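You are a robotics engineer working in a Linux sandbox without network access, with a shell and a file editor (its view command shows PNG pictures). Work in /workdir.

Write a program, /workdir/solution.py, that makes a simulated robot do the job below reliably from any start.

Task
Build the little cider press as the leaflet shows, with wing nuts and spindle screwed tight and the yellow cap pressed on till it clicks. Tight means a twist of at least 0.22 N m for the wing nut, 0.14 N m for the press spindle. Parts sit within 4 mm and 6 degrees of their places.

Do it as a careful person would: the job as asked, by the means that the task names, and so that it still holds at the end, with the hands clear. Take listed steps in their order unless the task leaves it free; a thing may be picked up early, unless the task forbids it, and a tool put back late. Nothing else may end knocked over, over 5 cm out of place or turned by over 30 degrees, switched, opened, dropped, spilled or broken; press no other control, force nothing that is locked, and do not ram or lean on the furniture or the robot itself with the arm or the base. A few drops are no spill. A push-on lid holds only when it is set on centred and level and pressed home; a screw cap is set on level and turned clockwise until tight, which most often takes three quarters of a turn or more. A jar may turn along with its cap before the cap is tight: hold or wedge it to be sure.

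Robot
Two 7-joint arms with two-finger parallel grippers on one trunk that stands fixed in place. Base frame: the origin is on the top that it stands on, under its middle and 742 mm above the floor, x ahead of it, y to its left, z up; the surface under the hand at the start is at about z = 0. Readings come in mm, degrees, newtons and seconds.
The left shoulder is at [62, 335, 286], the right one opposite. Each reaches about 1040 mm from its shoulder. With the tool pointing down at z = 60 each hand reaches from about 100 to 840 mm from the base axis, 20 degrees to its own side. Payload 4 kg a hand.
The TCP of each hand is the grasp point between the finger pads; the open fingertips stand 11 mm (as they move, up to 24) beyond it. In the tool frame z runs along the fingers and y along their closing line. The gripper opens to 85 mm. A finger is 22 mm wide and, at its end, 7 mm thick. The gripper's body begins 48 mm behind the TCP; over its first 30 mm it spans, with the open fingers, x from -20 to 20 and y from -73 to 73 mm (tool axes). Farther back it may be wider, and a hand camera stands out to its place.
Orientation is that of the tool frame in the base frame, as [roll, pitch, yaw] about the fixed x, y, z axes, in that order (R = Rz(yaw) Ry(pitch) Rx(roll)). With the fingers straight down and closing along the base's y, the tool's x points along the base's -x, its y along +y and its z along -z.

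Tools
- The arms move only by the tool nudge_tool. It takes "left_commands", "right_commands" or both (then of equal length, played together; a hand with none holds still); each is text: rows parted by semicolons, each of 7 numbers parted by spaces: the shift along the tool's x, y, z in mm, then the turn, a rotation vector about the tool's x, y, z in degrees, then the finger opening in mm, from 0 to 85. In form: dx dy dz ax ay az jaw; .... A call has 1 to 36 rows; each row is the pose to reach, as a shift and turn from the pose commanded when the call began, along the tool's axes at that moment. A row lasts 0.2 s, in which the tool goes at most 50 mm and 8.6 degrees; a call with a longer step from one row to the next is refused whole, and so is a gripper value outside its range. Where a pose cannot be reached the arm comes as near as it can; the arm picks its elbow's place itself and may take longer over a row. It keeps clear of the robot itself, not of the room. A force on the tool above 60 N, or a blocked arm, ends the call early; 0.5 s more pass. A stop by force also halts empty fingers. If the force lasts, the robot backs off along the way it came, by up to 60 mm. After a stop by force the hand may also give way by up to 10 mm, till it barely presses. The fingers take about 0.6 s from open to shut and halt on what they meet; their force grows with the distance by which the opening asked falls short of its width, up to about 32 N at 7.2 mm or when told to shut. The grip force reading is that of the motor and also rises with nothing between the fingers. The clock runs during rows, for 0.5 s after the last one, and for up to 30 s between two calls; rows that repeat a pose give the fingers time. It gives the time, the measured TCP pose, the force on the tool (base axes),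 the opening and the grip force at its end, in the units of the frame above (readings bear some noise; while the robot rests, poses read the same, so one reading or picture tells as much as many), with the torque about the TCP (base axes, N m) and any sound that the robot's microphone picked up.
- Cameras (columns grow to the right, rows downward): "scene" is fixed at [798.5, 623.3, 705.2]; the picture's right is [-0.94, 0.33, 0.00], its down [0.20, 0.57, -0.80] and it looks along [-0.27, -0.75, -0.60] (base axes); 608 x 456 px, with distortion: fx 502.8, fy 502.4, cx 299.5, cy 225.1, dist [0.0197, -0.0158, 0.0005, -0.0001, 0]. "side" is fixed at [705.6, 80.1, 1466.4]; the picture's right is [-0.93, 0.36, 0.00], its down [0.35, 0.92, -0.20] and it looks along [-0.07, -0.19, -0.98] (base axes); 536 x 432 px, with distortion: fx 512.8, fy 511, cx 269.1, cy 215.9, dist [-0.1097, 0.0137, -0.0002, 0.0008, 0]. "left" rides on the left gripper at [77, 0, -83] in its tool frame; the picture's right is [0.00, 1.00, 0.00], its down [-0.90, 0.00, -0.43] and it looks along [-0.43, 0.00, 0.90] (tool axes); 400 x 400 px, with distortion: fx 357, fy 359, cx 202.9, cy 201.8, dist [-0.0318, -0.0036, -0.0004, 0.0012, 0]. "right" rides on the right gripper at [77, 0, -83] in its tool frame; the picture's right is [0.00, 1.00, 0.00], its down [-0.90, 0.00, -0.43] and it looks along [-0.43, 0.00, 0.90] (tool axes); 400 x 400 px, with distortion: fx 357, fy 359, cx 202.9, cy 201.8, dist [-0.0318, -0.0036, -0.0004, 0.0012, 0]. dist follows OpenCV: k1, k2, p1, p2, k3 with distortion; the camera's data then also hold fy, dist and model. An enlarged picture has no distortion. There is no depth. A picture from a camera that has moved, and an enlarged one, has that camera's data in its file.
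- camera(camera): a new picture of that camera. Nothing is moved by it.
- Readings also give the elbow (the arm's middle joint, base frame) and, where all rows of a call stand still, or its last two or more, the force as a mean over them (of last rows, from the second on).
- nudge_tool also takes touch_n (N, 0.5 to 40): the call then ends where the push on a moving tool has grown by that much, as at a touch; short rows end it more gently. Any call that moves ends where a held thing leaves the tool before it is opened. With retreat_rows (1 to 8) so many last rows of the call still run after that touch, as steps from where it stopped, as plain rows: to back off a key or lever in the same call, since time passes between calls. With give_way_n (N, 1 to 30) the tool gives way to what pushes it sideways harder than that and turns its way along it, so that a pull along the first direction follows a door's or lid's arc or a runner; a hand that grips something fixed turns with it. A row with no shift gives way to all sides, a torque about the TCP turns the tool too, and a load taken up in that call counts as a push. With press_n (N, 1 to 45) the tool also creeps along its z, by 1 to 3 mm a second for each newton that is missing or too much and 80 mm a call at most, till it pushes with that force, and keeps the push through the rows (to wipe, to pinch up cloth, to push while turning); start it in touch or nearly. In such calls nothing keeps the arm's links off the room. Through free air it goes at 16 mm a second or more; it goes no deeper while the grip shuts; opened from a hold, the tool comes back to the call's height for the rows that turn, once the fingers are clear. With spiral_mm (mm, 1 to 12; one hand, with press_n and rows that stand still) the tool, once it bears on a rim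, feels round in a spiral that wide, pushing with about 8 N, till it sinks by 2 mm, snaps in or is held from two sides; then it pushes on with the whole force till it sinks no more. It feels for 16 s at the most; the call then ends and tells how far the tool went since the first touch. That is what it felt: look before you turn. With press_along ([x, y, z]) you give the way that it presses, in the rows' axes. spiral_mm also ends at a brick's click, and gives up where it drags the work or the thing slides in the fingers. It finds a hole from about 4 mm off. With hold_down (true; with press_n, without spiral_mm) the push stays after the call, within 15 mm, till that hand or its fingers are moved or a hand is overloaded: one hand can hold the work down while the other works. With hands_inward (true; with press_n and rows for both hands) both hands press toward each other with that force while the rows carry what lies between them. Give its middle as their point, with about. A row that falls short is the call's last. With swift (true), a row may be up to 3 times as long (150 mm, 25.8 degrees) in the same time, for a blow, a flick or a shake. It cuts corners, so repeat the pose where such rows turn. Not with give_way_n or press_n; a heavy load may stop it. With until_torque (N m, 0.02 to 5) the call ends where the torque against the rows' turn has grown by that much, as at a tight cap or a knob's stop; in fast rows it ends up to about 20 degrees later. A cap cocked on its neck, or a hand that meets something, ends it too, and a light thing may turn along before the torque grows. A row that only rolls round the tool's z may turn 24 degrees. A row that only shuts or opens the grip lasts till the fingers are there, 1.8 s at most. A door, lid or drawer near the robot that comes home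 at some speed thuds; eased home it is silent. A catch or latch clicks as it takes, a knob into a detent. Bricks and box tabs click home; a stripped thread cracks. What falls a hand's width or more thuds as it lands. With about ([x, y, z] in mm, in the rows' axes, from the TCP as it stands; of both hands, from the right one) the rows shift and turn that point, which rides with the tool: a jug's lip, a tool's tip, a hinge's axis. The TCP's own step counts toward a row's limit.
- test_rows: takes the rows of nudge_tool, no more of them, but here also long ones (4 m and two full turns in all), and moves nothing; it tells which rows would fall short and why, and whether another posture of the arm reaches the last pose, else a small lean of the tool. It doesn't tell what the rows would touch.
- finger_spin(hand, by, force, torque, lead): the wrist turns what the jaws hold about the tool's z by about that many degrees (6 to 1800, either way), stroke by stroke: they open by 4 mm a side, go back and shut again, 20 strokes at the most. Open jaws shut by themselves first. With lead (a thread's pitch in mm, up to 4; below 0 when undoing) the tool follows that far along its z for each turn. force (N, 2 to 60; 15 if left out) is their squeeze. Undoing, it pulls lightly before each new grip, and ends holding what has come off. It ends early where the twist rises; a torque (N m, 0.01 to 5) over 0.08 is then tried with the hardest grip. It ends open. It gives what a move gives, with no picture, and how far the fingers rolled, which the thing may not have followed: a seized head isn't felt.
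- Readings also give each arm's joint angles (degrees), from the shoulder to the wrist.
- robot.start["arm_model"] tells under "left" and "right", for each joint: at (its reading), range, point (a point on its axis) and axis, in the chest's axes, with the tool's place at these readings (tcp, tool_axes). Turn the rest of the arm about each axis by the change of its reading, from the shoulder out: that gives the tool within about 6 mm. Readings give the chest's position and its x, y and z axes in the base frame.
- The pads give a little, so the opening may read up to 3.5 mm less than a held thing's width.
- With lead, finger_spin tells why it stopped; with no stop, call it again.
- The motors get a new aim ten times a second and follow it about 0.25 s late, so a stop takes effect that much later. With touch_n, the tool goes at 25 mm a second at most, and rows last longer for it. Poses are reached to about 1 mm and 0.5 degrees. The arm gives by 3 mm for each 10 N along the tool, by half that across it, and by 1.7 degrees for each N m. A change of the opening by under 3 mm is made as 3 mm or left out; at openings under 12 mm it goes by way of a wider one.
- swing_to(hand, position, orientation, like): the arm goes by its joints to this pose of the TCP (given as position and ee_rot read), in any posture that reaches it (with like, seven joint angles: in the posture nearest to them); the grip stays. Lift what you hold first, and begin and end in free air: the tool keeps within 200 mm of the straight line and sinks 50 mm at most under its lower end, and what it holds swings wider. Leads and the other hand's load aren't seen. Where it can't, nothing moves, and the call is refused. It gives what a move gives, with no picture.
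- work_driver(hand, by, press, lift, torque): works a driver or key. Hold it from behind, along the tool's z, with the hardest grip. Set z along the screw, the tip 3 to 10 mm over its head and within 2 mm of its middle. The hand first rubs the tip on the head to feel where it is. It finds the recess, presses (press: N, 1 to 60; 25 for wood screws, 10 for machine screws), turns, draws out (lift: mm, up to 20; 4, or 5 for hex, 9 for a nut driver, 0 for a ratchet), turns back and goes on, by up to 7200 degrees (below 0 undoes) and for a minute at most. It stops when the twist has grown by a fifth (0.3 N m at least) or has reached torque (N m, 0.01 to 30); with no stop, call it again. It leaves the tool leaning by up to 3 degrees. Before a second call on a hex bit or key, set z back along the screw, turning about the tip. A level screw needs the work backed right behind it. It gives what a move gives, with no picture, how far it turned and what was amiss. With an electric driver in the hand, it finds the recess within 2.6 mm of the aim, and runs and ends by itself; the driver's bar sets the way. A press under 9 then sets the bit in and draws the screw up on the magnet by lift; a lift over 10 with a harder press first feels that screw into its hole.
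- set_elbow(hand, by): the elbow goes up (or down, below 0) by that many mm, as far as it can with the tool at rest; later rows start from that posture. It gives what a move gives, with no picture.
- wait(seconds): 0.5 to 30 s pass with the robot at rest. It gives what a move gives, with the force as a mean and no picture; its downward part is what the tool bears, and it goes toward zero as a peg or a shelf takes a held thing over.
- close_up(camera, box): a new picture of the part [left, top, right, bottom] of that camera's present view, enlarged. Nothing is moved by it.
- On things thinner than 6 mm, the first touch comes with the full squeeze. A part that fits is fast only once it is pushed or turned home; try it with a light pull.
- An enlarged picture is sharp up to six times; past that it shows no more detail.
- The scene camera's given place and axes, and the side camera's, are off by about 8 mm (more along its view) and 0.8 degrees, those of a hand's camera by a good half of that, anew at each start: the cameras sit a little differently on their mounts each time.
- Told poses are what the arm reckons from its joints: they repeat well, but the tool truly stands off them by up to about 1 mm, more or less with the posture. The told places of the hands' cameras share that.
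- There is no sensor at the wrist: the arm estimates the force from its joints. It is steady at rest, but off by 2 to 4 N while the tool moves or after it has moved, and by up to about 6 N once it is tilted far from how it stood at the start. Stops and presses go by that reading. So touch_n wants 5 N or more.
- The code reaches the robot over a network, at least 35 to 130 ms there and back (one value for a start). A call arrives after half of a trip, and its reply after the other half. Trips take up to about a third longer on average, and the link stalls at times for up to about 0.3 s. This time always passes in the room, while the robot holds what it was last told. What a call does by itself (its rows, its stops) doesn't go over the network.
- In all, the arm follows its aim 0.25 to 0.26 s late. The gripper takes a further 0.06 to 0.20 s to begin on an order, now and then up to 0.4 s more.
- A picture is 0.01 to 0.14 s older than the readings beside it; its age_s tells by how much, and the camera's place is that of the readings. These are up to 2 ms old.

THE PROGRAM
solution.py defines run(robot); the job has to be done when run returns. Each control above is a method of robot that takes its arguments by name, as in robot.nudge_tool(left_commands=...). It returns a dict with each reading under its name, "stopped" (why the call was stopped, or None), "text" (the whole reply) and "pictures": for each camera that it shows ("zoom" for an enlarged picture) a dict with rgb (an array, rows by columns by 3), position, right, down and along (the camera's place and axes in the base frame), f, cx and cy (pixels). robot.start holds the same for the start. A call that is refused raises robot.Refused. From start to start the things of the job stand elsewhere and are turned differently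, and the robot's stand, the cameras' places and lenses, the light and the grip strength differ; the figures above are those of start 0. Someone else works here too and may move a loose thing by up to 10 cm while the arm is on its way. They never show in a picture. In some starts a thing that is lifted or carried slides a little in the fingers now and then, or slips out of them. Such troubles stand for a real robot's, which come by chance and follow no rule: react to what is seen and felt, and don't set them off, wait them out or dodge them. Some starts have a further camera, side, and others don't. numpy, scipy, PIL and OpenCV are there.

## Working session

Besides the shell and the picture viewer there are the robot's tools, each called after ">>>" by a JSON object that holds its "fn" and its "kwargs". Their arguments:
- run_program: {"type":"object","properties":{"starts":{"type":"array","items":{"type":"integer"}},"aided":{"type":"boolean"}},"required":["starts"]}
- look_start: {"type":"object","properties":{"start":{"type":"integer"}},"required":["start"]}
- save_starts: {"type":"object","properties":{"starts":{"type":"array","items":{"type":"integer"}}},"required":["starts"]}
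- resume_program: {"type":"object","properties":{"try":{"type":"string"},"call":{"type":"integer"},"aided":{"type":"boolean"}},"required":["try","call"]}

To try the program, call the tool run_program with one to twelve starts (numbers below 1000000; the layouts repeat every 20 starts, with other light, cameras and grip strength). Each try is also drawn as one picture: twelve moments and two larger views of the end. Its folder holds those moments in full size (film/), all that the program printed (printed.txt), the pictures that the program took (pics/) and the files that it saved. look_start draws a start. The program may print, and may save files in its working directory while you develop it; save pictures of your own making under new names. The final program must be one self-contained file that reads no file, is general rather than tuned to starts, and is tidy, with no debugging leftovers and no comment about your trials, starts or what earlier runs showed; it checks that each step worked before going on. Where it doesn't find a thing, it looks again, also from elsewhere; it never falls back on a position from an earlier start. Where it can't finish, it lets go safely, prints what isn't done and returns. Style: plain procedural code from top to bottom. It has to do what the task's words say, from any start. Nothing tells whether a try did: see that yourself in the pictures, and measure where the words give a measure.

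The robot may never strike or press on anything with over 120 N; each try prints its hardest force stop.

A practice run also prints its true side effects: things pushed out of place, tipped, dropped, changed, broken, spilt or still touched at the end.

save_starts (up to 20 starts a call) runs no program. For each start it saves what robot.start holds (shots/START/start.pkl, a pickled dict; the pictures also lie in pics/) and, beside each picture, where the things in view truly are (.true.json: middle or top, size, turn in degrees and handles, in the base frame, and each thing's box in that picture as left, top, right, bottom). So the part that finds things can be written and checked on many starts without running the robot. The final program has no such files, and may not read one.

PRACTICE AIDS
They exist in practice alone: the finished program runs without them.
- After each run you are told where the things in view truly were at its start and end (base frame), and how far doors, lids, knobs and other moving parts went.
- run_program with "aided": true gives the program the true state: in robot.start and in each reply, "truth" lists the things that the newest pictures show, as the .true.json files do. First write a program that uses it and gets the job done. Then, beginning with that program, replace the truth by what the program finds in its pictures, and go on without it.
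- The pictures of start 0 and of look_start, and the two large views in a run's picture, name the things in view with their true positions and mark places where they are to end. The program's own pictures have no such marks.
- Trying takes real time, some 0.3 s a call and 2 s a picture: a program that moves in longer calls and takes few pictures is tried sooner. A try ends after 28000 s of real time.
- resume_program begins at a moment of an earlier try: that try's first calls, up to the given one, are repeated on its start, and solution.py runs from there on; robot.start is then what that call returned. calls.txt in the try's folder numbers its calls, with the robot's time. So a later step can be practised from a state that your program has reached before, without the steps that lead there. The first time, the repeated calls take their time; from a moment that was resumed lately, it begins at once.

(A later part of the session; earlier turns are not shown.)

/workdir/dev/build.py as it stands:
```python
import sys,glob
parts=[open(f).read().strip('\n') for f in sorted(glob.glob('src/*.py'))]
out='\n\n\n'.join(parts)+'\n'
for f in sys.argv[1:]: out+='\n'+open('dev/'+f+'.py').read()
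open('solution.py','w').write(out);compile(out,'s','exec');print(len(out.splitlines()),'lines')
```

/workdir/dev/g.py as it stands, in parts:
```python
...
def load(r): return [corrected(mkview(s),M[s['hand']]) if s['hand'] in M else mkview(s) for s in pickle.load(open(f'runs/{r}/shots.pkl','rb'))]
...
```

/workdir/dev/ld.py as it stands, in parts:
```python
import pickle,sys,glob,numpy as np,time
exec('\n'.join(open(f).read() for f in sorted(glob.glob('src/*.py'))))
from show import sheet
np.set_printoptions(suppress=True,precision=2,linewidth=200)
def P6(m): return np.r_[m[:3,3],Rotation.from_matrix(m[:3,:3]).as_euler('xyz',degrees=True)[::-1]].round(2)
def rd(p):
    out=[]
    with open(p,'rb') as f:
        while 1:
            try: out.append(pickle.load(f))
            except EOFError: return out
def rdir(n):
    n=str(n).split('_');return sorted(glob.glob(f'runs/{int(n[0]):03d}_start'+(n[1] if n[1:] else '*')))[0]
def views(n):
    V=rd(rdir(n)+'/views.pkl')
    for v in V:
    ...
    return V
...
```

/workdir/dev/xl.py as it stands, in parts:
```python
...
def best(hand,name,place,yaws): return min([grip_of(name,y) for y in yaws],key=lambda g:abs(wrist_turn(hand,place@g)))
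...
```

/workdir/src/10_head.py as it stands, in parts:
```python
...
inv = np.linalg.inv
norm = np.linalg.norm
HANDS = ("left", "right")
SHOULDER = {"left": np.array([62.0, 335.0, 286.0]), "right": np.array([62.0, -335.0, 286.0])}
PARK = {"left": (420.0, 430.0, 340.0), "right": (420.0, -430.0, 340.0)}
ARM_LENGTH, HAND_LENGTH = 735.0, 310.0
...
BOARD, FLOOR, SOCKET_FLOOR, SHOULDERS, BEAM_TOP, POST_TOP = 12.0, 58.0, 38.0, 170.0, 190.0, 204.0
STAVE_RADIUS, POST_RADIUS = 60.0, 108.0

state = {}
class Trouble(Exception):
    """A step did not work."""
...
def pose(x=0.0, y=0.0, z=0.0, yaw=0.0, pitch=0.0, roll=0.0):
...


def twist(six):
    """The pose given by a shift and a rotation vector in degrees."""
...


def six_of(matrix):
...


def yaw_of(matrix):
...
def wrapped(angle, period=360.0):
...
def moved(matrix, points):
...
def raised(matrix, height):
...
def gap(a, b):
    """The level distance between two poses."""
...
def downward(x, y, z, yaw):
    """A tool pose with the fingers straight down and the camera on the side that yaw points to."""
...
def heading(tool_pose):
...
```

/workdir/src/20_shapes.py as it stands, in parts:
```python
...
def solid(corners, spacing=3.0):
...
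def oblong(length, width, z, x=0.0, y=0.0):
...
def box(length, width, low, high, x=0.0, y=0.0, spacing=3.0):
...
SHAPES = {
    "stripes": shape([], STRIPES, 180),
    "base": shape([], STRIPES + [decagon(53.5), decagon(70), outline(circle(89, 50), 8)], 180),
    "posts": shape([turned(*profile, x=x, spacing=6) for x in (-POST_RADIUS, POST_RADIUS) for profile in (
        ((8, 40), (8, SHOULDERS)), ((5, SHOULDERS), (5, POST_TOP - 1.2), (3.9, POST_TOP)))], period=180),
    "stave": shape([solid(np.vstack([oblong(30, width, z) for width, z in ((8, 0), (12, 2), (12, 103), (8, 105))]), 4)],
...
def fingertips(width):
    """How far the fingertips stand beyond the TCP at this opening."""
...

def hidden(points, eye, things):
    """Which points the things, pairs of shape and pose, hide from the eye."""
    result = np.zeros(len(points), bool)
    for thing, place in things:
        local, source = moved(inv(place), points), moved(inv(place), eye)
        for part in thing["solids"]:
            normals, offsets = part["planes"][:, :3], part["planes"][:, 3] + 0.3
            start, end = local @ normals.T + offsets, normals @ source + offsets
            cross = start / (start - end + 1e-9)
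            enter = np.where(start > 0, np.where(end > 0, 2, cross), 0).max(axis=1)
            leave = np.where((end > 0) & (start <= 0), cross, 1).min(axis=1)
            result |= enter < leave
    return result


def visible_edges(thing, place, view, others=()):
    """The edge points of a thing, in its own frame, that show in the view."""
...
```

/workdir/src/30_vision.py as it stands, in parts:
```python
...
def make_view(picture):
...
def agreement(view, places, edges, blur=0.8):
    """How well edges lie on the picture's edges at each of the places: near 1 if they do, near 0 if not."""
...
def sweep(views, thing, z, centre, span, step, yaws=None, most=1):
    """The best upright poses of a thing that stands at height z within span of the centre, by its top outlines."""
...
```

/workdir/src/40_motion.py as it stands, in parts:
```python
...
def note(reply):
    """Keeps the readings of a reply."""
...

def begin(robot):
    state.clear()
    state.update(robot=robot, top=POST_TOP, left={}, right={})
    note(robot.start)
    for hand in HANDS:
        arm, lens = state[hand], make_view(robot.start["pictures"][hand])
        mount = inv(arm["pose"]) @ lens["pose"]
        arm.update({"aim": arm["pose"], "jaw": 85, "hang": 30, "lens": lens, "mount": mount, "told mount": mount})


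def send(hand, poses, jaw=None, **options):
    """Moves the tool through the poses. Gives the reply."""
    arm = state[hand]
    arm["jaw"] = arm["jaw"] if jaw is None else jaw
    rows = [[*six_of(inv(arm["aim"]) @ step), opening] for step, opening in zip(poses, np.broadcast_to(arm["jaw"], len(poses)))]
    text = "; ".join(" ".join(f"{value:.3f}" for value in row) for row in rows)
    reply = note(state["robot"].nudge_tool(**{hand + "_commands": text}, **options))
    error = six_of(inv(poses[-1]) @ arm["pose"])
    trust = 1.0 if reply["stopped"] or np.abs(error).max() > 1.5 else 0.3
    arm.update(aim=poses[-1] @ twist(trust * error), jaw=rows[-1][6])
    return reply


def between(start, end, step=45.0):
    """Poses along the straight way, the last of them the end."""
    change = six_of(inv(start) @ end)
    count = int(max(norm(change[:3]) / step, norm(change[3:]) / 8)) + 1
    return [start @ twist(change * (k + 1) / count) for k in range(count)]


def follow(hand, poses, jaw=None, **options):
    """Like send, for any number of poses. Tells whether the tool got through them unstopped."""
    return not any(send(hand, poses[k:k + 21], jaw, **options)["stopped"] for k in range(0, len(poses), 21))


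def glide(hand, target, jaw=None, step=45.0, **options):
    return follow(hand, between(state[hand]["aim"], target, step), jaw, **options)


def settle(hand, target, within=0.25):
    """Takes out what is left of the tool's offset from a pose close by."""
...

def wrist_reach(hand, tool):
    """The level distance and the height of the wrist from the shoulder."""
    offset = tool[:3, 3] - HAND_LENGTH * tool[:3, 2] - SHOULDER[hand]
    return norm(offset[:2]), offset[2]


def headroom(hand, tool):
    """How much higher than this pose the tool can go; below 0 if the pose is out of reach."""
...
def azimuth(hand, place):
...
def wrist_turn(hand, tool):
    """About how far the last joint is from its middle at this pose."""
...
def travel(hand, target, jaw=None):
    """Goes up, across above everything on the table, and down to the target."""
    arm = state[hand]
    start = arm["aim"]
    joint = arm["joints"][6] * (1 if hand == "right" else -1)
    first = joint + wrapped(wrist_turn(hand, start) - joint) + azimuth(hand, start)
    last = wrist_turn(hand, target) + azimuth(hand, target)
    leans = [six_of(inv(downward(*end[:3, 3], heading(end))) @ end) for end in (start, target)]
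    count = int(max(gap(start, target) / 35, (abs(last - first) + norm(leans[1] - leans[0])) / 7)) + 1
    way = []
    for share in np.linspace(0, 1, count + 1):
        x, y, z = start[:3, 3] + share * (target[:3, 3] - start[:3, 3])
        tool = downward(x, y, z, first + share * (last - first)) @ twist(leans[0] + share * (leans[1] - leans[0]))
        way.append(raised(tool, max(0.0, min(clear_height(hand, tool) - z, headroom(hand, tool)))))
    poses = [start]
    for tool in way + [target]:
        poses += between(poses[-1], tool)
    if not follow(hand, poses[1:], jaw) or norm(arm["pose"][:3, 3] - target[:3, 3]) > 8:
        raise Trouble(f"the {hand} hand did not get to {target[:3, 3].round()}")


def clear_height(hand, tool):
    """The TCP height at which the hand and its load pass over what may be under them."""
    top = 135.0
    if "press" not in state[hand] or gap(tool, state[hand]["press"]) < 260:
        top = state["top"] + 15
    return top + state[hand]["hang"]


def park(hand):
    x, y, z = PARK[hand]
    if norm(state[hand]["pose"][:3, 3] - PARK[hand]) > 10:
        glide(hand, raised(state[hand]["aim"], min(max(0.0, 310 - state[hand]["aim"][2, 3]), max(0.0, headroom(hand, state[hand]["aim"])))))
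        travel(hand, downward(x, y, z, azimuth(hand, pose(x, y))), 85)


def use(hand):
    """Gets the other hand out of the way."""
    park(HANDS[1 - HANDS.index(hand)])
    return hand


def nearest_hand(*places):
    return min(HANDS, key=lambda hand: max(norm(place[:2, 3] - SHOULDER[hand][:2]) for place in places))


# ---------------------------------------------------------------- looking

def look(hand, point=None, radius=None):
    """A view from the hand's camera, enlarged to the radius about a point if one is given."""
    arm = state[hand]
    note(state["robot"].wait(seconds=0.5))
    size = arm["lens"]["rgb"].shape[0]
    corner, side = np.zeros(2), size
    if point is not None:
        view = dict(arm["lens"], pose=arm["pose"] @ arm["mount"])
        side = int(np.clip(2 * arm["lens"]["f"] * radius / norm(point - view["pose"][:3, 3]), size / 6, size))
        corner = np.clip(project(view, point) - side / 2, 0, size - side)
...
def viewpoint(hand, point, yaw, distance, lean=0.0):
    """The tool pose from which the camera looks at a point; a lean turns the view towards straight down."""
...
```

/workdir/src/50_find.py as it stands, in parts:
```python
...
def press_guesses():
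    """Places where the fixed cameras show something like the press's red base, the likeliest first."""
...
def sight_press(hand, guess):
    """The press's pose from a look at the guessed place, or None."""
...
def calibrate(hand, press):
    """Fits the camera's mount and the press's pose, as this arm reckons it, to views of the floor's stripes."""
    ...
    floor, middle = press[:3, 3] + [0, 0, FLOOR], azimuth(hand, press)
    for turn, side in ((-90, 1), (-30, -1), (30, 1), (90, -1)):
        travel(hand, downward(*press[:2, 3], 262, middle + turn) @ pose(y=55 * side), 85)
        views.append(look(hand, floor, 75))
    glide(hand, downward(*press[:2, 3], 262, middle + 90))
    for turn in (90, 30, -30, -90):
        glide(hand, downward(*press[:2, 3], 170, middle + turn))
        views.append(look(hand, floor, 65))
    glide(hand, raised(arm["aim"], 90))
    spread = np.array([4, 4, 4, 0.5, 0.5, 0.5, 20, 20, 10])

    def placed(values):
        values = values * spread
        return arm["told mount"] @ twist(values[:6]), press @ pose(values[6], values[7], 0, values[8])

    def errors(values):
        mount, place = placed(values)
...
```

```bash
cd /workdir
python3 - <<'E'
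p='src/10_head.py';s=open(p).read()
s=s.replace('PARK = {"left": (420.0, 430.0, 340.0), "right": (420.0, -430.0, 340.0)}','PARK = {"left": (400.0, 480.0, 340.0), "right": (400.0, -480.0, 340.0)}')
s=s.replace('''STAVE_RADIUS, POST_RADIUS = 60.0, 108.0
''','''STAVE_RADIUS, POST_RADIUS, HOOP_RADIUS = 60.0, 108.0, 65.0

# For each part: the opening to approach it with, its width in the grip and the fingertips' height on it;
# the height of its underside when it is home; how far above that it first meets the press (mouth), how far
# down it must get before it is let go (rest); and the height under which the fingertips must not go (floor).
PARTS = {name: dict(zip(("opening", "width", "hold", "home", "mouth", "rest", "floor"), values)) for name, values in {
    "stave": (46, 30, 93, SOCKET_FLOOR, 20, 16.5, 145),
    "hoop": (40, 15, 11, 123.3, 20, 15, 145),
    "plate": (44, 16, 36, FLOOR, 89, 4, 0),
    "block": (64, 40, 34, 72, 44, 4, 0),
    "beam": (60, 34, 3, SHOULDERS, 34, 3, 0),
    "nut": (44, 20, 2.5, BEAM_TOP, 14, 11.5, 191),
    "spindle": (58, 32, 59.5, 134.5, 55.5, 14, 191),
    "handle": (50, 24, 2.5, 206, 24, 3, 0),
    "cap": (48, 22, 3, 220.2, 10, 4.5, 0),
}.items()}
''')
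open(p,'w').write(s)

p='src/20_shapes.py';s=open(p).read()
s=s.replace('''def hidden(''','''def hand_shape(width):
    """The whole hand with its camera, in the tool frame."""
    tip, solids = fingertips(width), [box(168, 90, -200, -75, 16, spacing=99)]
    for side in (-1, 1):
        solids.append(box(22, 8, tip - 20, tip, y=side * (width / 2 + 4), spacing=99))
        solids.append(solid(np.r_[oblong(22, 14, tip - 20, y=side * (width / 2 + 7)),
                                  oblong(40, 40, -48, y=side * max(30, width / 2 + 12)),
                                  oblong(40, 73, -78, y=side * 36.5)], 99))
    return {"solids": solids}


def clearance(thing, place, points):
    """About the least distance of the points from a thing; below 0 if one lies inside."""
    local = moved(inv(place), points)
    return min((local @ part["planes"][:, :3].T + part["planes"][:, 3]).max(axis=1).min() for part in thing["solids"])


def hidden(''')
open(p,'w').write(s)

p='src/40_motion.py';s=open(p).read()
a=s.index("def begin(");b=s.index("def wrist_reach(")
s=s[:a]+'''def begin(robot):
    state.clear()
    state.update(robot=robot, top=POST_TOP, built=[], survey=[], found={}, left={}, right={})
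    note(robot.start)
    for hand in HANDS:
        arm, lens = state[hand], make_view(robot.start["pictures"][hand])
        mount = inv(arm["pose"]) @ lens["pose"]
        arm.update({"aim": arm["pose"], "jaw": 85, "load": None, "lens": lens, "mount": mount, "told mount": mount})


def send(hand, poses, jaw=None, **options):
    """Moves the tool through the poses, and keeps track of where it is commanded to be. Gives the reply."""
    arm = state[hand]
    jaws = np.broadcast_to(arm["jaw"] if jaw is None else jaw, len(poses))
    rows = [[*six_of(inv(arm["aim"]) @ step), opening] for step, opening in zip(poses, jaws)]
    text = "; ".join(" ".join(f"{value:.3f}" for value in row) for row in rows)
    reply = note(state["robot"].nudge_tool(**{hand + "_commands": text}, **options))
    aim, way = poses[-1], poses[-1][:3, 3] - arm["aim"][:3, 3]
    if reply["stopped"] and "touch_n" in options:
        aim = pose(*way * (way @ (arm["pose"] - aim)[:3, 3]) / (way @ way)) @ aim
    elif reply["stopped"] or np.abs(six_of(inv(aim) @ arm["pose"])[3:]).max() > 4:
        aim = arm["pose"]
    arm.update(aim=aim, jaw=jaws[-1])
    return reply


def between(start, end, step=45.0):
    """Poses along the straight way, the last of them the end."""
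    change = six_of(inv(start) @ end)
    count = int(max(norm(change[:3]) / step, norm(change[3:]) / 8)) + 1
    return [start @ twist(change * (k + 1) / count) for k in range(count)]


def follow(hand, poses, jaw=None):
    """Moves through free air, where the readings also tell how true the kept aim is."""
    arm = state[hand]
    for first in range(0, len(poses), 21):
        reply = send(hand, poses[first:first + 21], jaw)
        error = six_of(inv(arm["aim"]) @ arm["pose"])
        arm["aim"] = arm["aim"] @ twist(error * (1.0 if np.abs(error).max() > 1.5 else 0.3))
        if reply["stopped"]:
            raise Trouble(f"the {hand} hand was stopped: {reply['stopped']}")


def glide(hand, target, jaw=None, step=45.0):
    follow(hand, between(state[hand]["aim"], target, step), jaw)


def lift(hand, height):
    glide(hand, raised(state[hand]["aim"], max(0.0, min(height, headroom(hand, state[hand]["aim"])))), step=25)


def feel(hand, target, force=8):
    """Goes slowly to the target. Tells whether it got there without touching anything."""
    poses = between(state[hand]["aim"], target, 4.5)
    return not any(send(hand, poses[first:first + 36], touch_n=force)["stopped"] for first in range(0, len(poses), 36))


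def set_jaw(hand, jaw):
    send(hand, [state[hand]["aim"]] * 2, jaw)


'''+s[b:]
a=s.index("    if not follow(hand, poses[1:], jaw)");b=s.index("# ---------------------------------------------------------------- looking")
s=s[:a]+'''    follow(hand, poses[1:], jaw)
    if norm(arm["pose"][:3, 3] - target[:3, 3]) > 8:
        raise Trouble(f"the {hand} hand did not get to {target[:3, 3].round()}")


def clear_height(hand, tool):
    """The TCP height at which the hand and its load pass over what may be under them."""
    arm, hang, spread = state[hand], 30.0, 0.0
    if arm["load"]:
        points = moved(tool @ inv(arm["grip"]), SHAPES[arm["load"]]["edges"][:, :3]) - tool[:3, 3]
        hang, spread = max(hang, -points[:, 2].min()), norm(points[:, :2], axis=1).max()
    if "press" not in arm or gap(tool, arm["press"]) < POST_RADIUS + 60 + max(100, spread):
        return state["top"] + 18 + hang
    return 135 + hang


def park(hand):
    x, y, z = PARK[hand]
    if norm(state[hand]["pose"][:3, 3] - PARK[hand]) > 10:
        lift(hand, 310 - state[hand]["aim"][2, 3])
        travel(hand, downward(x, y, z, azimuth(hand, pose(x, y))), 85)


def use(hand):
    """Gets the other hand out of the way."""
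    park(HANDS[1 - HANDS.index(hand)])
    return hand


def strain(hand, tool):
    """A cost that grows towards the limits of the arm, and is very high beyond them."""
    level, height = wrist_reach(hand, tool)
    stretch, turn = np.hypot(level, height), abs(wrist_turn(hand, tool))
    crossing = tool[1, 3] * (1 if hand == "right" else -1)
    beyond = not 265 < stretch < ARM_LENGTH - 14 or level < 150 or turn > 140
    return max(0, stretch - 660, 340 - stretch) / 12 + max(0, turn - 70) / 25 + max(0, crossing - 150) / 40 + 1000 * beyond


def nearest_hand(place):
    return min(HANDS, key=lambda hand: strain(hand, downward(*place[:2, 3], 230, azimuth(hand, place)))
               + norm(place[:2, 3] - SHOULDER[hand][:2]) / 1000)


'''+s[b:]
open(p,'w').write(s)

p='src/50_find.py';s=open(p).read()
s=s.replace("glide(hand, raised(arm[\"aim\"], 90))","lift(hand, 90)")
s+='''

def find_press():
    for hand in HANDS:
        park(hand)
    for guess in press_guesses():
        first = use(nearest_hand(guess))
        press = sight_press(first, guess)
        if press is not None and calibrate(first, press):
            second = use(HANDS[1 - HANDS.index(first)])
            if calibrate(second, state[first]["press"]) or calibrate(second, state[first]["press"]):
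                state["built"].append(("posts", np.eye(4)))
                return
    raise Trouble("the press's base was not found")


# ---------------------------------------------------------------- finding the parts

def standing(hand):
    """What has been built so far, as pairs of shape and pose."""
    return [(SHAPES[name], state[hand]["press"] @ place) for name, place in state["built"]]


def survey(shift=0.0):
    """Looks over the table on both sides of the press, shift mm farther out than usual."""
    press, views = state["left"]["press"], []
    outward = np.sign(press[:2, 1] @ press[:2, 3])
    stations = [press @ pose(along, outward * (60 + shift), BOARD) for along in (-340, -120, 120, 340)]
    for hand in sorted(HANDS, key=lambda hand: norm(state[hand]["pose"][:3, 3] - PARK[hand]) < 10):
        for station in (station for station in stations if nearest_hand(station) == hand):
            for turn in (-30, 30):
                tool = viewpoint(hand, station[:3, 3], azimuth(hand, station) + turn, 430, 15)
                if strain(hand, tool) < 1000:
                    travel(use(hand), tool, 85)
                    views.append(look(hand))
    state.update(survey=views, found={})


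def spot(views, name, centre, span, most):
    """Places on the table where the views show the part, the clearest first."""
    thing, press = SHAPES[name], state["left"]["press"]
    step = np.clip(thing["radius"] / 25, 1.5, 3) if name != "stave" else 1.5
    places = [place for place in sweep(views, thing, BOARD, centre, span, step, most=most) if gap(place, press) > 100]
    fits = sorted((fit(views, thing, place, (3, 3, 0.1, 0.1, 0.1, 6 * bool(thing["period"])), (3, 2)) for place in places),
                  key=lambda found: -found[1])
    result = []
    for place, quality in fits:
        if quality > max(0.28, 0.65 * fits[0][1]) and all(gap(place, other) > 20 for other in result):
            result.append(pose(*place[:2, 3], BOARD, yaw_of(place)))
    return result


def places_of(name):
    """Where the last survey shows such parts, less those that have been visited since."""
    if name not in state["found"]:
        state["found"][name] = spot(state["survey"], name, state["left"]["press"][:2, 3], 540, 80 if name == "stave" else 8)
    return state["found"][name]


def inspect(hand, name, guess):
    """The exact pose of a part from a close look at where it should be, or None."""
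    thing = SHAPES[name]
    view = look(hand, moved(guess, thing["middle"]), thing["radius"] + 12)
    yaws = yaw_of(guess) + np.arange(-30, 31, 5) if thing["period"] else [yaw_of(guess)]
    starts = [guess] + sweep([view], thing, guess[2, 3], guess[:2, 3], 14, 0.7, yaws, most=2)
    place, quality = max((fit([view], thing, start, (3, 3, 0.1, 0.1, 0.1, 4 * bool(thing["period"]))) for start in starts),
                         key=lambda found: found[1])
    return pose(*place[:2, 3], guess[2, 3], yaw_of(place)) if quality > 0.45 else None


def search_near(hand, name, place):
    """Looks from two sides for a part that is no longer at its place."""
    views = []
    for turn in (-35, 35):
        travel(hand, viewpoint(hand, place[:3, 3], azimuth(hand, place) + turn, 380, 18), 85)
        views.append(look(hand))
    return spot(views, name, place[:2, 3], 150, 30 if name == "stave" else 6)
'''
open(p,'w').write(s)
E
cat > src/60_handle.py <<'E'
# ---------------------------------------------------------------- taking and placing

def grip_of(name, yaw, lean=0.0, side=1):
    """The tool's pose in the part's frame, with the camera on the side that yaw points to."""
    part = PARTS[name]
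    pads = downward(0, 0, part["hold"] + 5 + 11 * abs(np.sin(np.radians(lean))), yaw)
    return pads @ pose(0, side * HOOP_RADIUS * (name == "hoop"), 0, pitch=lean) @ pose(z=5 - fingertips(part["width"]))


def grips_of(name):
    """The ways to hold a part, each with a cost for leaning."""
    period = SHAPES[name]["period"] or 30
    yaws = np.arange(0, 360, period) + (90 if name == "stave" else 0)
    leans = (0,) if name in ("stave", "hoop", "plate", "beam") else (0, -8, 8, -16, 16, -24, 24)
    return [(grip_of(name, yaw, lean, side), abs(lean) / 3)
            for yaw in yaws for lean in leans for side in ((1, -1) if name == "hoop" else (1,))]


def crowding(tool, hand_outline, points):
    return max(0.0, 12 - clearance(hand_outline, tool, points)) if len(points) else 0.0


def edge_points(things):
    return np.vstack([np.zeros((0, 3))] + [moved(place, thing["edges"][:, :3]) for thing, place in things])


def best_goal(hand, name, grip, goals):
    """The cost and the pose of the goal, of several that look alike, that suits the grip best."""
    outline, posts = hand_shape(PARTS[name]["width"] + 8), edge_points(standing(hand)[:1])
    options = []
    for goal in (state[hand]["press"] @ goal for goal in goals):
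        tool = goal @ grip
        camera_inside = (tool[:2, 0] @ (tool - state[hand]["press"])[:2, 3]) < 0
        cost = max(strain(hand, tool), strain(hand, raised(tool, PARTS[name]["mouth"] + 25))) + 1.5 * (not camera_inside)
        options.append((cost + (crowding(tool, outline, posts) if cost < 1000 else 0), goal))
    return min(options, key=lambda option: option[0])


def plan(name, place, goals, failed):
    """The hand and the grip that suit both the part's place and its goal, unlike the tool poses that failed."""
    others = [(SHAPES[other], spot) for other, spots in state["found"].items() for spot in spots if gap(spot, place) > 15]
    near = edge_points(others + standing("left"))
    near, outline = near[norm(near[:, :2] - place[:2, 3], axis=1) < 200], hand_shape(PARTS[name]["opening"])
    options = []
    for hand in HANDS:
        for grip, cost in grips_of(name):
            tool = place @ grip
            cost += max(strain(hand, tool), strain(hand, raised(tool, 75)))
            cost += 20 * sum(np.abs(six_of(inv(tool) @ other)).max() < 25 for other in failed)
            if cost < 1000:
                cost += 2 * (norm(state[hand]["pose"][:3, 3] - PARK[hand]) < 10) + crowding(tool, outline, near)
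                options.append((cost + best_goal(hand, name, grip, goals)[0], hand, grip))
    cost, hand, grip = min(options, key=lambda option: option[0], default=(1000, None, None))
    if cost >= 1000:
        raise Trouble(f"the {name} is out of reach")
    return hand, grip


def held_pose(hand):
    return state[hand]["pose"] @ inv(state[hand]["grip"])


def holds(hand, name):
    return -4 < state[hand]["width"] - PARTS[name]["width"] < 3


def take(name, goals, failed):
    """Finds a part and lifts it. Gives the hand that holds it."""
    part, rise = PARTS[name], SHAPES[name]["height"] - PARTS[name]["hold"]
    for shift in (0, 80, -120):
        if places_of(name):
            break
        survey(shift)
    else:
        raise Trouble(f"no {name} is to be seen")
    guess = places_of(name).pop(0)
    hand, grip = plan(name, guess, goals, failed)
    arm = state[use(hand)]
    travel(hand, raised(guess @ grip, rise + 45), part["opening"])
    place = inspect(hand, name, guess)
    if place is None:
        state["found"][name] = search_near(hand, name, guess) + places_of(name)
        raise Trouble(f"the {name} is not where it was seen")
    place = place @ pose(yaw=round(wrapped(yaw_of(guess) - yaw_of(place)) / 90) * 90)
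    glide(hand, raised(place @ grip, rise + 8))
    if feel(hand, place @ grip):
        set_jaw(hand, 0)
    if arm["jaw"] > 0 or not holds(hand, name):
        failed.append(place @ grip)
        let_go(hand, part["opening"], rise + 45)
        places_of(name).insert(0, place)
        raise Trouble(f"the {name} was not gripped")
    centred = inv(arm["pose"]) @ place
    centred[1, 3] = inv(grip)[1, 3]
    arm.update(load=name, grip=inv(centred), source=place)
    lift(hand, 55)
    return hand


def measure_hold(hand):
    """Finds from a picture how the part lies in the fingers now. Gives the view."""
    arm, name = state[hand], state[hand]["load"]
    if not holds(hand, name):
        raise Trouble(f"the {name} has left the fingers")
    thing = SHAPES[name]
    view = look(hand, moved(held_pose(hand), thing["middle"]), thing["radius"] + 12)
    tool, others, pads = view["tool"], standing(hand), pose(z=fingertips(arm["width"]) - 6)
    expected = tool @ inv(arm["grip"])
    edges = visible_edges(thing, expected, view, others)
    slides = np.array([tool @ pads @ pose(x, 0, z, pitch=pitch) @ inv(pads) @ inv(arm["grip"])
                       for x in np.arange(-8, 8.1, 1) for z in np.arange(-6, 14.1, 1) for pitch in np.arange(-24, 24.1, 2)])
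    ranks = np.argsort(-agreement(view, slides, edges[::1 + len(edges) // 120], 2.0).mean(axis=1))
    pivot = arm["grip"] @ pads
    place, quality = fit([view], thing, expected, (1, 0.7, 0.15, 0.5, 0.7, 0.7 * bool(thing["period"])), others=others, pivot=pivot)
    slid, merit = max((fit([view], thing, start, (3, 0.7, 3, 1, 4, 2 * bool(thing["period"])), others=others, pivot=pivot)
                       for start in [expected, *slides[ranks[:40:8]]]), key=lambda found: found[1])
    if merit > quality + 0.12:
        place, quality = slid, merit
    if quality < 0.3:
        raise Trouble(f"the {name} lies askew in the fingers")
    arm["grip"] = inv(place) @ tool
    return view


def tip_target(hand, point):
    """The aim that brings the middle of the held part's underside to a point, without turning the tool."""
    arm = state[hand]
    target = arm["aim"].copy()
    target[:3, 3] = point + (arm["pose"] - held_pose(hand))[:3, 3]
    return target


def insert(hand, goal):
    """Lowers the held part into its place, as far as the fingers can follow it."""
    arm, name = state[hand], state[hand]["load"]
    part = PARTS[name]
    travel(hand, raised(goal @ arm["grip"], part["mouth"] + 9))
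    for x, y in ((0, 0), (0, 0), (0, 0.8), (0, -0.8), (1.2, 0), (-1.2, 0), (0, 1.6), (0, -1.6), (2.4, 0), (-2.4, 0)):
        for _ in range(3):
            view = measure_hold(hand)
            turn = six_of(inv(goal) @ held_pose(hand))[3:]
            if norm(turn) > 0.8:
                glide(hand, raised(goal @ arm["grip"], part["mouth"] + 9))
            if norm(turn) < 3:
                break
        spot = goal[:3, 3] + arm["pose"][:3, :2] @ [x, y] * [1, 1, 0]
        if name == "stave":
            others = standing(hand) + [(SHAPES[name], held_pose(hand))]
            seen, quality = fit([view], SHAPES["stripes"], arm["press"], (1, 1, 0, 0, 0, 0.1), (1.2, 0.8), others)
            spot += (seen @ inv(arm["press"]) @ goal - goal)[:3, 3] * (quality > 0.6)
        tips = goal @ arm["grip"] @ pose(z=fingertips(arm["width"]))
        depth = max(-3.0, part["floor"] - tips[2, 3] + 11 * abs(tips[2, 0]))
        glide(hand, tip_target(hand, spot + [0, 0, part["mouth"] + 4]))
        feel(hand, tip_target(hand, spot + [0, 0, depth]), 7)
        if not holds(hand, name):
            raise Trouble(f"the {name} has left the fingers")
        if held_pose(hand)[2, 3] - goal[2, 3] < max(part["rest"], min(depth + 1, part["mouth"] - 3)):
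            return
        lift(hand, goal[2, 3] + part["mouth"] + 9 - held_pose(hand)[2, 3])
    raise Trouble(f"the {name} does not go in")


def let_go(hand, opening, height):
    arm = state[hand]
    set_jaw(hand, opening)
    arm["load"] = None
    lift(hand, height)


def put_back(hand):
    """Sets a part that is still held down where it was taken from."""
    arm, name = state[hand], state[hand]["load"]
    if name and arm["width"] > 2:
        travel(hand, raised(arm["source"] @ arm["grip"], 50))
        feel(hand, raised(arm["source"] @ arm["grip"], -4))
        let_go(hand, PARTS[name]["opening"], 60)
        places_of(name).insert(0, arm["source"])
    elif name:
        let_go(hand, 85, 30)
        state["found"][name] = []


def locate(hand, name, goal, low, high, radius=None):
    """The pose of a part that has been let go between two heights above its goal, or None."""
    thing, others = SHAPES[name], standing(hand)
    middle = moved(goal, thing["middle"]) + [0, 0, (low + high) / 2 + thing["height"] / 5]
    view = look(hand, middle, radius or thing["radius"] + 10)
    edges = visible_edges(thing, goal, view, others)
    yaws = np.arange(0, thing["period"], 4) if name in ("nut", "spindle") else [0]
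    starts = []
    for yaw in yaws:
        stack = np.array([raised(goal, z) @ pose(yaw=yaw) for z in np.arange(low, high + 0.1, 0.7)])
        scores = agreement(view, stack, visible_edges(thing, stack[0], view, others), 1.5).mean(axis=1)
        starts += [(scores[k], stack[k]) for k in np.argsort(-scores)[:2]]
    starts = [start for _, start in sorted(starts, key=lambda start: -start[0])[:6]] + [goal]
    loose = 1.5 if name in ("hoop", "plate", "block") else 0.4
    place, quality = max((fit([view], thing, start, (loose, loose, 2, 1, 1, 3 * bool(thing["period"])), others=others)
                          for start in starts), key=lambda found: found[1])
    return place if quality > 0.35 else None
E
cat > src/70_steps.py <<'E'
# ---------------------------------------------------------------- screwing and pressing

def roll(hand, angle, jaw, **options):
    """Turns the tool about its own axis, clockwise from above."""
    start, count = state[hand]["aim"], int(abs(angle) / 23) + 1
    return send(hand, [start @ pose(yaw=angle * (k + 1) / count) for k in range(count)], jaw, **options)


def tighten(hand, idle, twist_wanted, samples):
    """Turns on in small steps while the wrist's twist is read. Tells whether it rose to what is wanted."""
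    readings = []
    while len(readings) < 24 and wrist_turn(hand, state[hand]["aim"]) > -170:
        start = state[hand]["aim"]
        send(hand, [start @ pose(yaw=2)] + [start @ pose(yaw=4)] * 3)
        readings.append(state[hand]["torque"][2] - idle)
        if len(readings) >= samples and np.mean(readings[-samples:]) >= twist_wanted or readings[-1] > 0.85:
            return True
    return False


def screw_down(name, home):
    """Screws a nut or the spindle, which sits at the start of its thread, down in half turns till it is tight."""
    lead, opening, alarm, twist_wanted, samples = (1.5, 62, 0.35, 0.5, 3) if name == "nut" else (1.75, 46, 0.28, 0.24, 6)
    hand = use(nearest_hand(state["left"]["press"] @ home))
    arm = state[hand]
    goal = arm["press"] @ home
    idle, tight = [], False
    for _ in range(4):
        travel(hand, downward(*goal[:2, 3], goal[2, 3] + SHAPES[name]["height"] + 60, azimuth(hand, goal) + 60), opening)
        place = locate(hand, name, goal, -1, 12)
        if place is None or gap(place, goal) > 2.5:
            raise Trouble(f"the {name} is not on its thread")
        height = place[2, 3] - goal[2, 3]
        if tight and height < 1.2:
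            return inv(arm["press"]) @ place
        tools = [pose(*place[:3, 3], yaw_of(place)) @ grip_of(name, yaw) for yaw in np.arange(0, 360, SHAPES[name]["period"])]
        tool = min(tools, key=lambda tool: abs(wrist_turn(hand, tool) - 30))
        glide(hand, raised(tool, 25))
        if not feel(hand, tool):
            lift(hand, 30)
            continue
        tight = False
        for _ in range(int(2 * height / lead) + 4):
            set_jaw(hand, 0)
            if not holds(hand, name):
                break
            angle = wrist_turn(hand, arm["aim"]) + 90
            if roll(hand, angle, 0, until_torque=alarm)["stopped"] or height - angle / 360 * lead < -0.6:
                tight = tighten(hand, np.median(idle + [0]), twist_wanted, samples)
                break
            idle.append(arm["torque"][2])
            height -= angle / 360 * lead
            set_jaw(hand, opening)
            roll(hand, -180, opening)
            glide(hand, downward(*place[:2, 3], (goal @ grip_of(name, 0))[2, 3] + max(0, height), heading(arm["aim"])))
        let_go(hand, opening, 30)
    raise Trouble(f"the {name} does not come tight")


def press_on(hand, point, most):
    """Pushes down on a point with the shut fingertips, step by step. Tells whether something clicked."""
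    arm = state[hand]
    target = downward(*point[:2], point[2] + fingertips(0), heading(arm["aim"]))
    glide(hand, raised(target, 25), 0)
    glide(hand, raised(target, 8))
    idle, clicked = arm["force"][2], False
    feel(hand, raised(target, -15), 6)
    for _ in range(30):
        if clicked or arm["force"][2] - idle > most:
            break
        start = arm["aim"]
        reply = send(hand, [raised(start, -1), *[raised(start, -2)] * 3])
        clicked = "click" in reply["text"]
        if reply["stopped"]:
            break
    lift(hand, arm["pose"][2, 3] - arm["aim"][2, 3] + 40)
    return clicked


# ---------------------------------------------------------------- the job

def set_in(name, goals):
    """Fetches a part and leaves it at one of the goals, given in the press's frame. Gives the hand and that goal."""
    failed = []
    for attempt in range(8):
        try:
            hand = take(name, goals, failed)
            goal = best_goal(hand, name, state[hand]["grip"], goals)[1]
            insert(hand, goal)
            let_go(hand, PARTS[name]["width"] + 9, SHAPES[name]["height"] - PARTS[name]["hold"] + 40)
            return hand, goal
        except Trouble as trouble:
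            print(f"Trying again: {trouble}.")
            for hand in HANDS:
                put_back(hand)
    raise Trouble(f"the {name} could not be set in")


def homes(name, centre=None, yaw=0.0):
    """The poses that a part may have when it is home, in the press's frame."""
    centre = np.eye(4) if centre is None else centre
    period = {"nut": 30, "handle": 180}.get(name, SHAPES[name]["period"] or 30)
    return [pose(*centre[:2, 3], PARTS[name]["home"], yaw + turn) for turn in np.arange(0, 360, period)]


def mount(name, goals):
    """Sets in a part that only has to be put in its place, and sees that it is home."""
    hand, goal = set_in(name, goals)
    arm, thing = state[hand], SHAPES[name]
    for _ in range(3):
        if name in ("hoop", "plate", "block", "beam"):
            travel(hand, viewpoint(hand, moved(goal, thing["middle"]), azimuth(hand, goal), 330, 20), 85)
        place = locate(hand, name, goal, -2, PARTS[name]["mouth"] / 2 + 5)
        if place is not None and place[2, 3] - goal[2, 3] < 2.8 and np.abs(six_of(inv(goal) @ place)).max() < 4:
            state["built"].append((name, inv(arm["press"]) @ pose(*place[:2, 3], goal[2, 3], yaw_of(place))))
            return state["built"][-1][1]
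        print(f"The {name} is not home yet.")
    raise Trouble(f"the {name} is not home")


def build(done):
    find_press()
    survey()
    for name in PARTS:
        places_of(name)
    for count in range(10):
        socket = pose(yaw=36 * count) @ pose(STAVE_RADIUS)
        mount("stave", homes("stave", socket, 36 * count + 90))
    done.append("staves")
    mount("hoop", homes("hoop"))
    done.append("hoop")
    plate = mount("plate", homes("plate"))
    done.append("plate")
    mount("block", homes("block", plate))
    done.append("block")
    beam = mount("beam", homes("beam"))
    done.append("beam")
    for post in (pose(-POST_RADIUS), pose(POST_RADIUS)):
        set_in("nut", homes("nut", post))
        state["top"] = 224
        state["built"].append(("nut", screw_down("nut", homes("nut", post)[0])))
    done.append("wing nuts")
    set_in("spindle", homes("spindle", beam, 2))
    state["top"] = 240
    spindle = screw_down("spindle", homes("spindle", beam)[0])
    state["built"].append(("spindle", spindle))
    done.append("spindle")
    mount("handle", homes("handle", spindle, wrapped(yaw_of(spindle), 90)))
    done.append("handle")
    hand, goal = set_in("cap", homes("cap", spindle))
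    if not press_on(hand, goal[:3, 3] + [0, 0, 16.5], 48):
        raise Trouble("the cap did not click")
    done.append("cap")


def run(robot):
    begin(robot)
    done = []
    try:
        build(done)
    except (Trouble, robot.Refused) as trouble:
        print(f"Stopped: {trouble}.")
    for hand in HANDS:
        try:
            put_back(hand)
            park(hand)
        except (Trouble, robot.Refused) as trouble:
            print(f"The {hand} hand is not parked: {trouble}.")
    missing = [step for step in ("staves", "hoop", "plate", "block", "beam", "wing nuts", "spindle", "handle", "cap") if step not in done]
    print("Not done: " + ", ".join(missing) + "." if missing else "The press is built.")
E
cat > dev/hook.py <<'E'

# ---- dev hook
import pickle as _pk, time as _tm, sys as _sys, traceback as _tb
np.set_printoptions(suppress=True,precision=2,linewidth=250)
_V=[];_T0=_tm.time();_N=[0,0.0];_LOG=open('log.txt','w',buffering=1)
_print=print
def log(*a): _print('%4d %6.1f'%tuple(_N),*a,file=_LOG)
def print(*a): log('##',*a);_print('%4d'%_N[0],*a)
def P6(m): return None if m is None else np.r_[m[:3,3],Rotation.from_matrix(m[:3,:3]).as_euler('xyz',degrees=True)[::-1]].round(2)
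_look=look
def look(hand,*a,**k):
    v=_look(hand,*a,**k);v['n']=len(_V);v['hand']=hand;v['width']=state[hand]['width'];_V.append(v['n']);v['by']=_sys._getframe(1).f_code.co_name
    with open('views.pkl','ab') as f: _pk.dump({k:v[k] for k in('pose','tool','f','centre','rgb','n','hand','width','by')},f)
    return v
_fit=fit;_F=[]
def fit(views,thing,place,*a,**k):
    r=_fit(views,thing,place,*a,**k)
    name=[n for n,s in SHAPES.items() if s is thing]
    d=dict(name=name[0] if name else '?',views=[v.get('n') for v in views],cams=[v['pose'] for v in views],start=place,place=r[0],q=r[1]);_F.append(d)
    with open('fits.pkl','ab') as f: _pk.dump(d,f)
    return r
_send=send
def send(hand,poses,jaw=None,**o):
    r=_send(hand,poses,jaw,**o);a=state[hand];e=six_of(inv(poses[-1])@a['pose'])
    extra={k:v for k,v in r.items() if not k.startswith(('left','right','chest','text','time','stopped','pictures')) or 'short' in k}
    who=_sys._getframe(1).f_code.co_name
    if r['stopped'] or np.abs(e).max()>2.5 or extra or who in('tighten','press_on') or (a['load'] and abs(a['width']-PARTS[a['load']]['width'])>2.5 and a['jaw']==0):
        log('  send',who,hand,len(poses),o,P6(a['pose']),'e',e,'F',a['force'],'T',a['torque'],'w',a['width'],(r['stopped'] or '')[:90],extra or '', a['joints'] if np.abs(e).max()>2.5 and not r['stopped'] else '')
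    return r
def _wrap(name,fmt):
    f=globals()[name]
    def g(*a,**k):
        n=len(_F);pre=state[a[0]].get('grip') if a and a[0] in HANDS else None
        r=f(*a,**k);log(name,fmt(a,r,_F[n:],pre));return r
    globals()[name]=g
_q=lambda F:'v%s q'%(F[-1]['views'] if F else '')+' '.join('%.2f'%f['q'] for f in F[:9])
_wrap('inspect',lambda a,r,F,p:f"{a[0]} {a[1]} {P6(r)} d {None if r is None else six_of(inv(a[2])@r)} {_q(F)}")
_wrap('measure_hold',lambda a,r,F,p:f"{a[0]} {state[a[0]]['load']} w {state[a[0]]['width']} d {six_of(p@inv(state[a[0]]['grip']) if 0 else inv(p)@state[a[0]]['grip'])} free {six_of(inv(p)@inv(max(F[1:],key=lambda f:f['q'])['place'])@r['tool'])} {_q(F)}")
_wrap('locate',lambda a,r,F,p:f"{a[0]} {a[1]} {None if r is None else six_of(inv(a[2])@r)} {_q(F)}")
_wrap('spot',lambda a,r,F,p:f"{a[1]} {[(p[:2,3].round().astype(int).tolist(),round(yaw_of(p)%180)) for p in r]} q {sorted([round(float(f['q']),2) for f in F])[::-1][:14]}")
_wrap('plan',lambda a,r,F,p:f"{a[0]} {r[0]} {P6(a[1]@r[1])}")
_wrap('calibrate',lambda a,r,F,p:f"{a[0]} {r} {P6(state[a[0]]['press'])} {six_of(inv(state[a[0]]['told mount'])@state[a[0]]['mount'])}")
_wrap('insert',lambda a,r,F,p:f"{a[0]} at {six_of(inv(a[1])@held_pose(a[0]))}")
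_wrap('tighten',lambda a,r,F,p:f"{a} {r}")
def dump_state(name='state.pkl'):
    st={k:v for k,v in state.items() if k!='robot'}
    st['survey']=[{k:v for k,v in w.items() if isinstance(k,str)} for w in st['survey']]
    _pk.dump(st,open(name,'wb'))
def load_state(robot,path):
    state.update(_pk.load(open(path,'rb')));state['robot']=_R(robot)
    note(robot.wait(seconds=.5))
    for h in HANDS: state[h]['aim']=state[h]['pose']
class _R:
    def __init__(s,r): s.r=r;s.start=r.start;s.Refused=r.Refused
    def __getattr__(s,n):
        def f(*a,**k):
            x=getattr(s.r,n)(*a,**k);_N[0]+=1;_N[1]=x.get('time_s',_N[1]);return x
        return f
_set_in=set_in
def set_in(name,goals):
    log('=====',name,'real %.0f'%(_tm.time()-_T0))
    if name!='stave' or len(state['built'])==1: dump_state('state_%d.pkl'%_N[0])
    return _set_in(name,goals)
_run=run
def run(robot):
    _run(_R(robot));log('end real %.0f'%(_tm.time()-_T0));dump_state()
E
python3 dev/build.py hook; python3 - <<'E'
import sys;sys.path.insert(0,'/workdir/dev')
from ld import *
for run in('8_0','8_5'):
    V=views(run);st=pickle.load(open(rdir(run)+'/state.pkl','rb'));state.update(st);state.update(survey=V[9:13]+V[21:25],found={},built=[('posts',np.eye(4))])
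    for n in PARTS:
        t=time.time();print(n,[(p[:2,3].round().astype(int).tolist(),round(yaw_of(p)%180)) for p in places_of(n)],round(time.time()-t,1))
    for n in PARTS:
        for k,p in enumerate(places_of(n)):
            for c in {'stave':[pose(yaw=36*k)@pose(60)],'nut':[pose(108),pose(-108)]}.get(n,[None]):
                t=time.time();G=homes(n,c,36*k+90 if n=='stave' else 0)
                try:
                    h,g=plan(n,p,G,[]);cost,goal=best_goal(h,n,g,G);print(' ',n,h,P6(p@g),P6(goal@g),round(cost,1),round(time.time()-t,1))
                except Trouble as e: print(e)
E
```

```text
1178 lines
stave [([559, -437], 0), ([627, -392], 179), ([627, -438], 179), ([559, -392], 179), ([627, -485], 177), ([560, -530], 1), ([559, -346], 1), ([627, -346], 0), ([559, -483], 3), ([630, -530], 180)] 2.4
hoop [([430, -435], 0)] 0.3
plate [([409, 85], 180)] 0.8
block [([395, 220], 90)] 2.5
beam [([615, -145], 90)] 2.6
nut [([605, 205], 89), ([605, 130], 116)] 3.3
spindle [([605, 55], 88)] 1.9
handle [([782, 115], 178), ([782, -40], 7), ([782, -408], 170), ([611, -26], 85)] 1.6
cap [([515, 245], 0)] 1.0
  stave right [ 559.27 -437.33  128.62  -89.52    0.    180.  ] [454.48 -84.92 154.62  90.11   0.   180.  ] 1.5 0.0
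  stave right [ 626.63 -391.88  128.62  -90.94    0.   -180.  ] [419.24 -96.44 154.62 -53.89   0.   180.  ] 6.1 0.0
  stave right [ 627.09 -437.9   128.62  -91.38    0.   -180.  ] [ 397.5  -126.48  154.62  -17.89    0.    180.  ] 0.0 0.0
  stave right [ 559.39 -391.9   128.62  -91.16    0.   -180.  ] [ 397.57 -163.56  154.62   18.11    0.    180.  ] 0.0 0.0
  stave right [ 627.31 -484.67  128.62  -93.33    0.   -180.  ] [ 419.42 -193.52  154.62   54.11    0.    180.  ] 5.4 0.0
  stave right [ 559.51 -530.06  128.62  -88.66    0.    180.  ] [ 454.71 -204.92  154.62   90.11    0.    180.  ] 0.1 0.0
  stave right [ 559.47 -345.51  128.62  -89.29    0.   -180.  ] [ 489.95 -193.39  154.62  126.11    0.    180.  ] 6.9 0.0
  stave right [ 626.53 -346.13  128.62  -89.52    0.   -180.  ] [ 511.69 -163.35  154.62  -17.89    0.    180.  ] 1.5 0.0
  stave right [ 559.03 -483.05  128.62  -87.24    0.    180.  ] [ 511.62 -126.27  154.62   18.11    0.    180.  ] 1.5 0.0
  stave right [ 630.14 -530.41  128.62  -90.43    0.   -180.  ] [489.77 -96.31 154.62  54.11   0.   180.  ] 6.9 0.0
  hoop right [ 430.21 -500.33   47.37    0.      0.    180.  ] [ 519.59 -144.8   158.67   90.11    0.    180.  ] 0.0 0.2
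  plate right [409.45  84.81  72.35  -0.     0.   180.  ] [ 454.59 -144.92  118.35  -29.89    0.    180.  ] 1.5 0.2
  block left [ 395.02  222.4    69.91  -90.01   -8.   -180.  ] [ 454.62 -142.93  129.91  -90.04   -8.   -180.  ] 0.0 0.1
  beam right [ 615.1  -145.25   38.25   89.95    0.    180.  ] [ 454.59 -144.92  196.25   90.11    0.    180.  ] 1.5 0.0
  nut left [ 605.45  204.75   38.73  -91.2     0.   -180.  ] [454.68 -37.37 216.73  -0.04   0.   180.  ] 3.0 0.2
  nut left [605.56 210.05  41.02 -91.2  -16.   180.  ] [ 451.9  -248.78  219.02  -60.04  -16.    180.  ] 8.1 0.1
  nut left [603.85 132.16  40.07 -64.37  -8.   180.  ] [452.01 -37.37 218.07  -0.04  -8.   180.  ] 3.0 0.2
  nut left [602.71 134.53  41.02 -64.37 -16.   180.  ] [ 451.9  -248.78  219.02  -60.04  -16.    180.  ] 8.1 0.2
  spindle right [602.36  54.65  96.29  -1.53  -8.   180.  ] [ 452.03 -144.92  218.79    0.11   -8.    180.  ] 0.0 0.2
  handle left [776.44 114.82  40.83  -1.65 -16.   180.  ] [ 454.62 -140.12  234.83  -90.04  -16.   -180.  ] 0.0 0.0
  handle right [774.36 -41.03  41.37   7.39 -24.   180.  ] [ 454.61 -152.66  235.37   90.11  -24.    180.  ] 0.0 0.0
  handle right [ 779.5  -407.49   39.89  -10.12   -8.    180.  ] [ 454.6  -147.57  233.89   90.11   -8.    180.  ] 0.0 0.0
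  handle right [610.83 -25.64  38.54  85.28   0.   180.  ] [ 454.59 -144.92  232.54   90.11    0.    180.  ] 1.5 0.1
  cap left [512.54 244.68  40.49   0.    -8.   180.  ] [ 453.28 -143.06  248.69  -60.04   -8.    180.  ] 0.0 0.7
stave [([376, -224], 137), ([280, -322], 133), ([329, -177], 135), ([232, -273], 135), ([362, -144], 136), ([296, -209], 135), ([264, -242], 134), ([409, -193], 137), ([360, -241], 42)] 2.4
hoop [([208, -115], 180)] 0.3
plate [([562, 267], 180)] 0.9
block [([647, 372], 45)] 2.5
beam [([544, -42], 45)] 2.6
nut [([785, 213], 44), ([732, 160], 63)] 3.1
spindle [([679, 107], 43)] 1.8
handle [([545, 517], 137)] 1.6
cap [([750, 305], 180)] 0.9
  stave right [ 376.05 -224.26  128.62   46.78    0.    180.  ] [473.63 112.92 154.62  44.7    0.   180.  ] 1.5 0.0
  stave right [ 279.85 -321.82  128.62   43.09    0.    180.  ] [ 440.68  129.93  154.62   80.7     0.   -180.  ] 6.9 0.0
  stave left [ 329.1  -176.65  128.62 -134.63    0.    180.  ] [403.95 124.71 154.62 -63.07   0.   180.  ] 0.0 0.0
  stave left [ 232.43 -273.29  128.62 -135.3     0.    180.  ] [377.7   98.52 154.62 -27.07   0.   180.  ] 0.0 0.0
  stave right [ 361.54 -144.46  128.62   45.53    0.    180.  ] [371.67  61.64 154.62   8.7    0.   180.  ] 5.4 0.0
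  stave left [ 296.33 -209.23  128.62 -134.85    0.    180.  ] [388.65  28.84 154.62  44.93   0.   180.  ] 0.7 0.0
  stave left [ 263.9  -241.65  128.62 -136.21    0.   -180.  ] [ 421.67   11.97  154.62  -99.07    0.   -180.  ] 6.9 0.0
  stave right [ 408.84 -193.04  128.62   46.9     0.    180.  ] [457.94  17.11 154.62 116.7    0.   180.  ] 0.2 0.0
  stave right [ 360.27 -241.18  128.62  -47.77   -0.    180.  ] [484.3   43.2  154.62 -27.3    0.   180.  ] 1.5 0.0
  hoop left [208.13 -50.15  47.37  -0.     0.   180.  ] [ 493.93   87.96  158.67  -75.07    0.   -180.  ] 0.0 0.3
  plate left [561.95 266.54  72.35  -0.     0.   180.  ] [ 431.13   71.22  118.35  -75.07    0.   -180.  ] 1.5 0.1
  block left [645.21 370.65  69.91  45.31  -8.   180.  ] [429.4   69.49 129.91  44.93  -8.   180.  ] 0.4 0.1
  beam right [544.49 -42.13  38.25  44.85   0.   180.  ] [430.98  70.71 196.25  44.7    0.   180.  ] 1.5 0.0
  nut left [783.07 210.85  40.07  43.89  -8.   180.  ] [505.7  149.39 218.07 -45.07  -8.   180.  ] 3.0 0.1
  nut left [783.07 210.85  40.07  43.89  -8.   180.  ] [352.78  -3.17 218.07 -45.07  -8.   180.  ] 3.0 0.1
  nut left [733.37 162.31  40.07  62.62   8.   180.  ] [508.28 144.91 218.07 -75.07   8.   180.  ] 3.0 0.1
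  nut left [733.37 162.31  40.07  62.62   8.   180.  ] [357.25  -4.37 218.07  14.93   8.   180.  ] 3.0 0.1
  spindle left [676.98 108.91  96.29 -46.86  -8.   180.  ] [429.31  73.03 218.79 -45.07  -8.   180.  ] 0.0 0.1
  handle left [544.55 516.7   38.54 -42.59   0.   180.  ] [431.13  71.22 232.54  44.93   0.   180.  ] 1.9 0.1
  cap left [747.18 305.39  40.49  -0.    -8.   180.  ] [ 431.82   73.79  248.69 -105.07   -8.   -180.  ] 0.0 0.4
```

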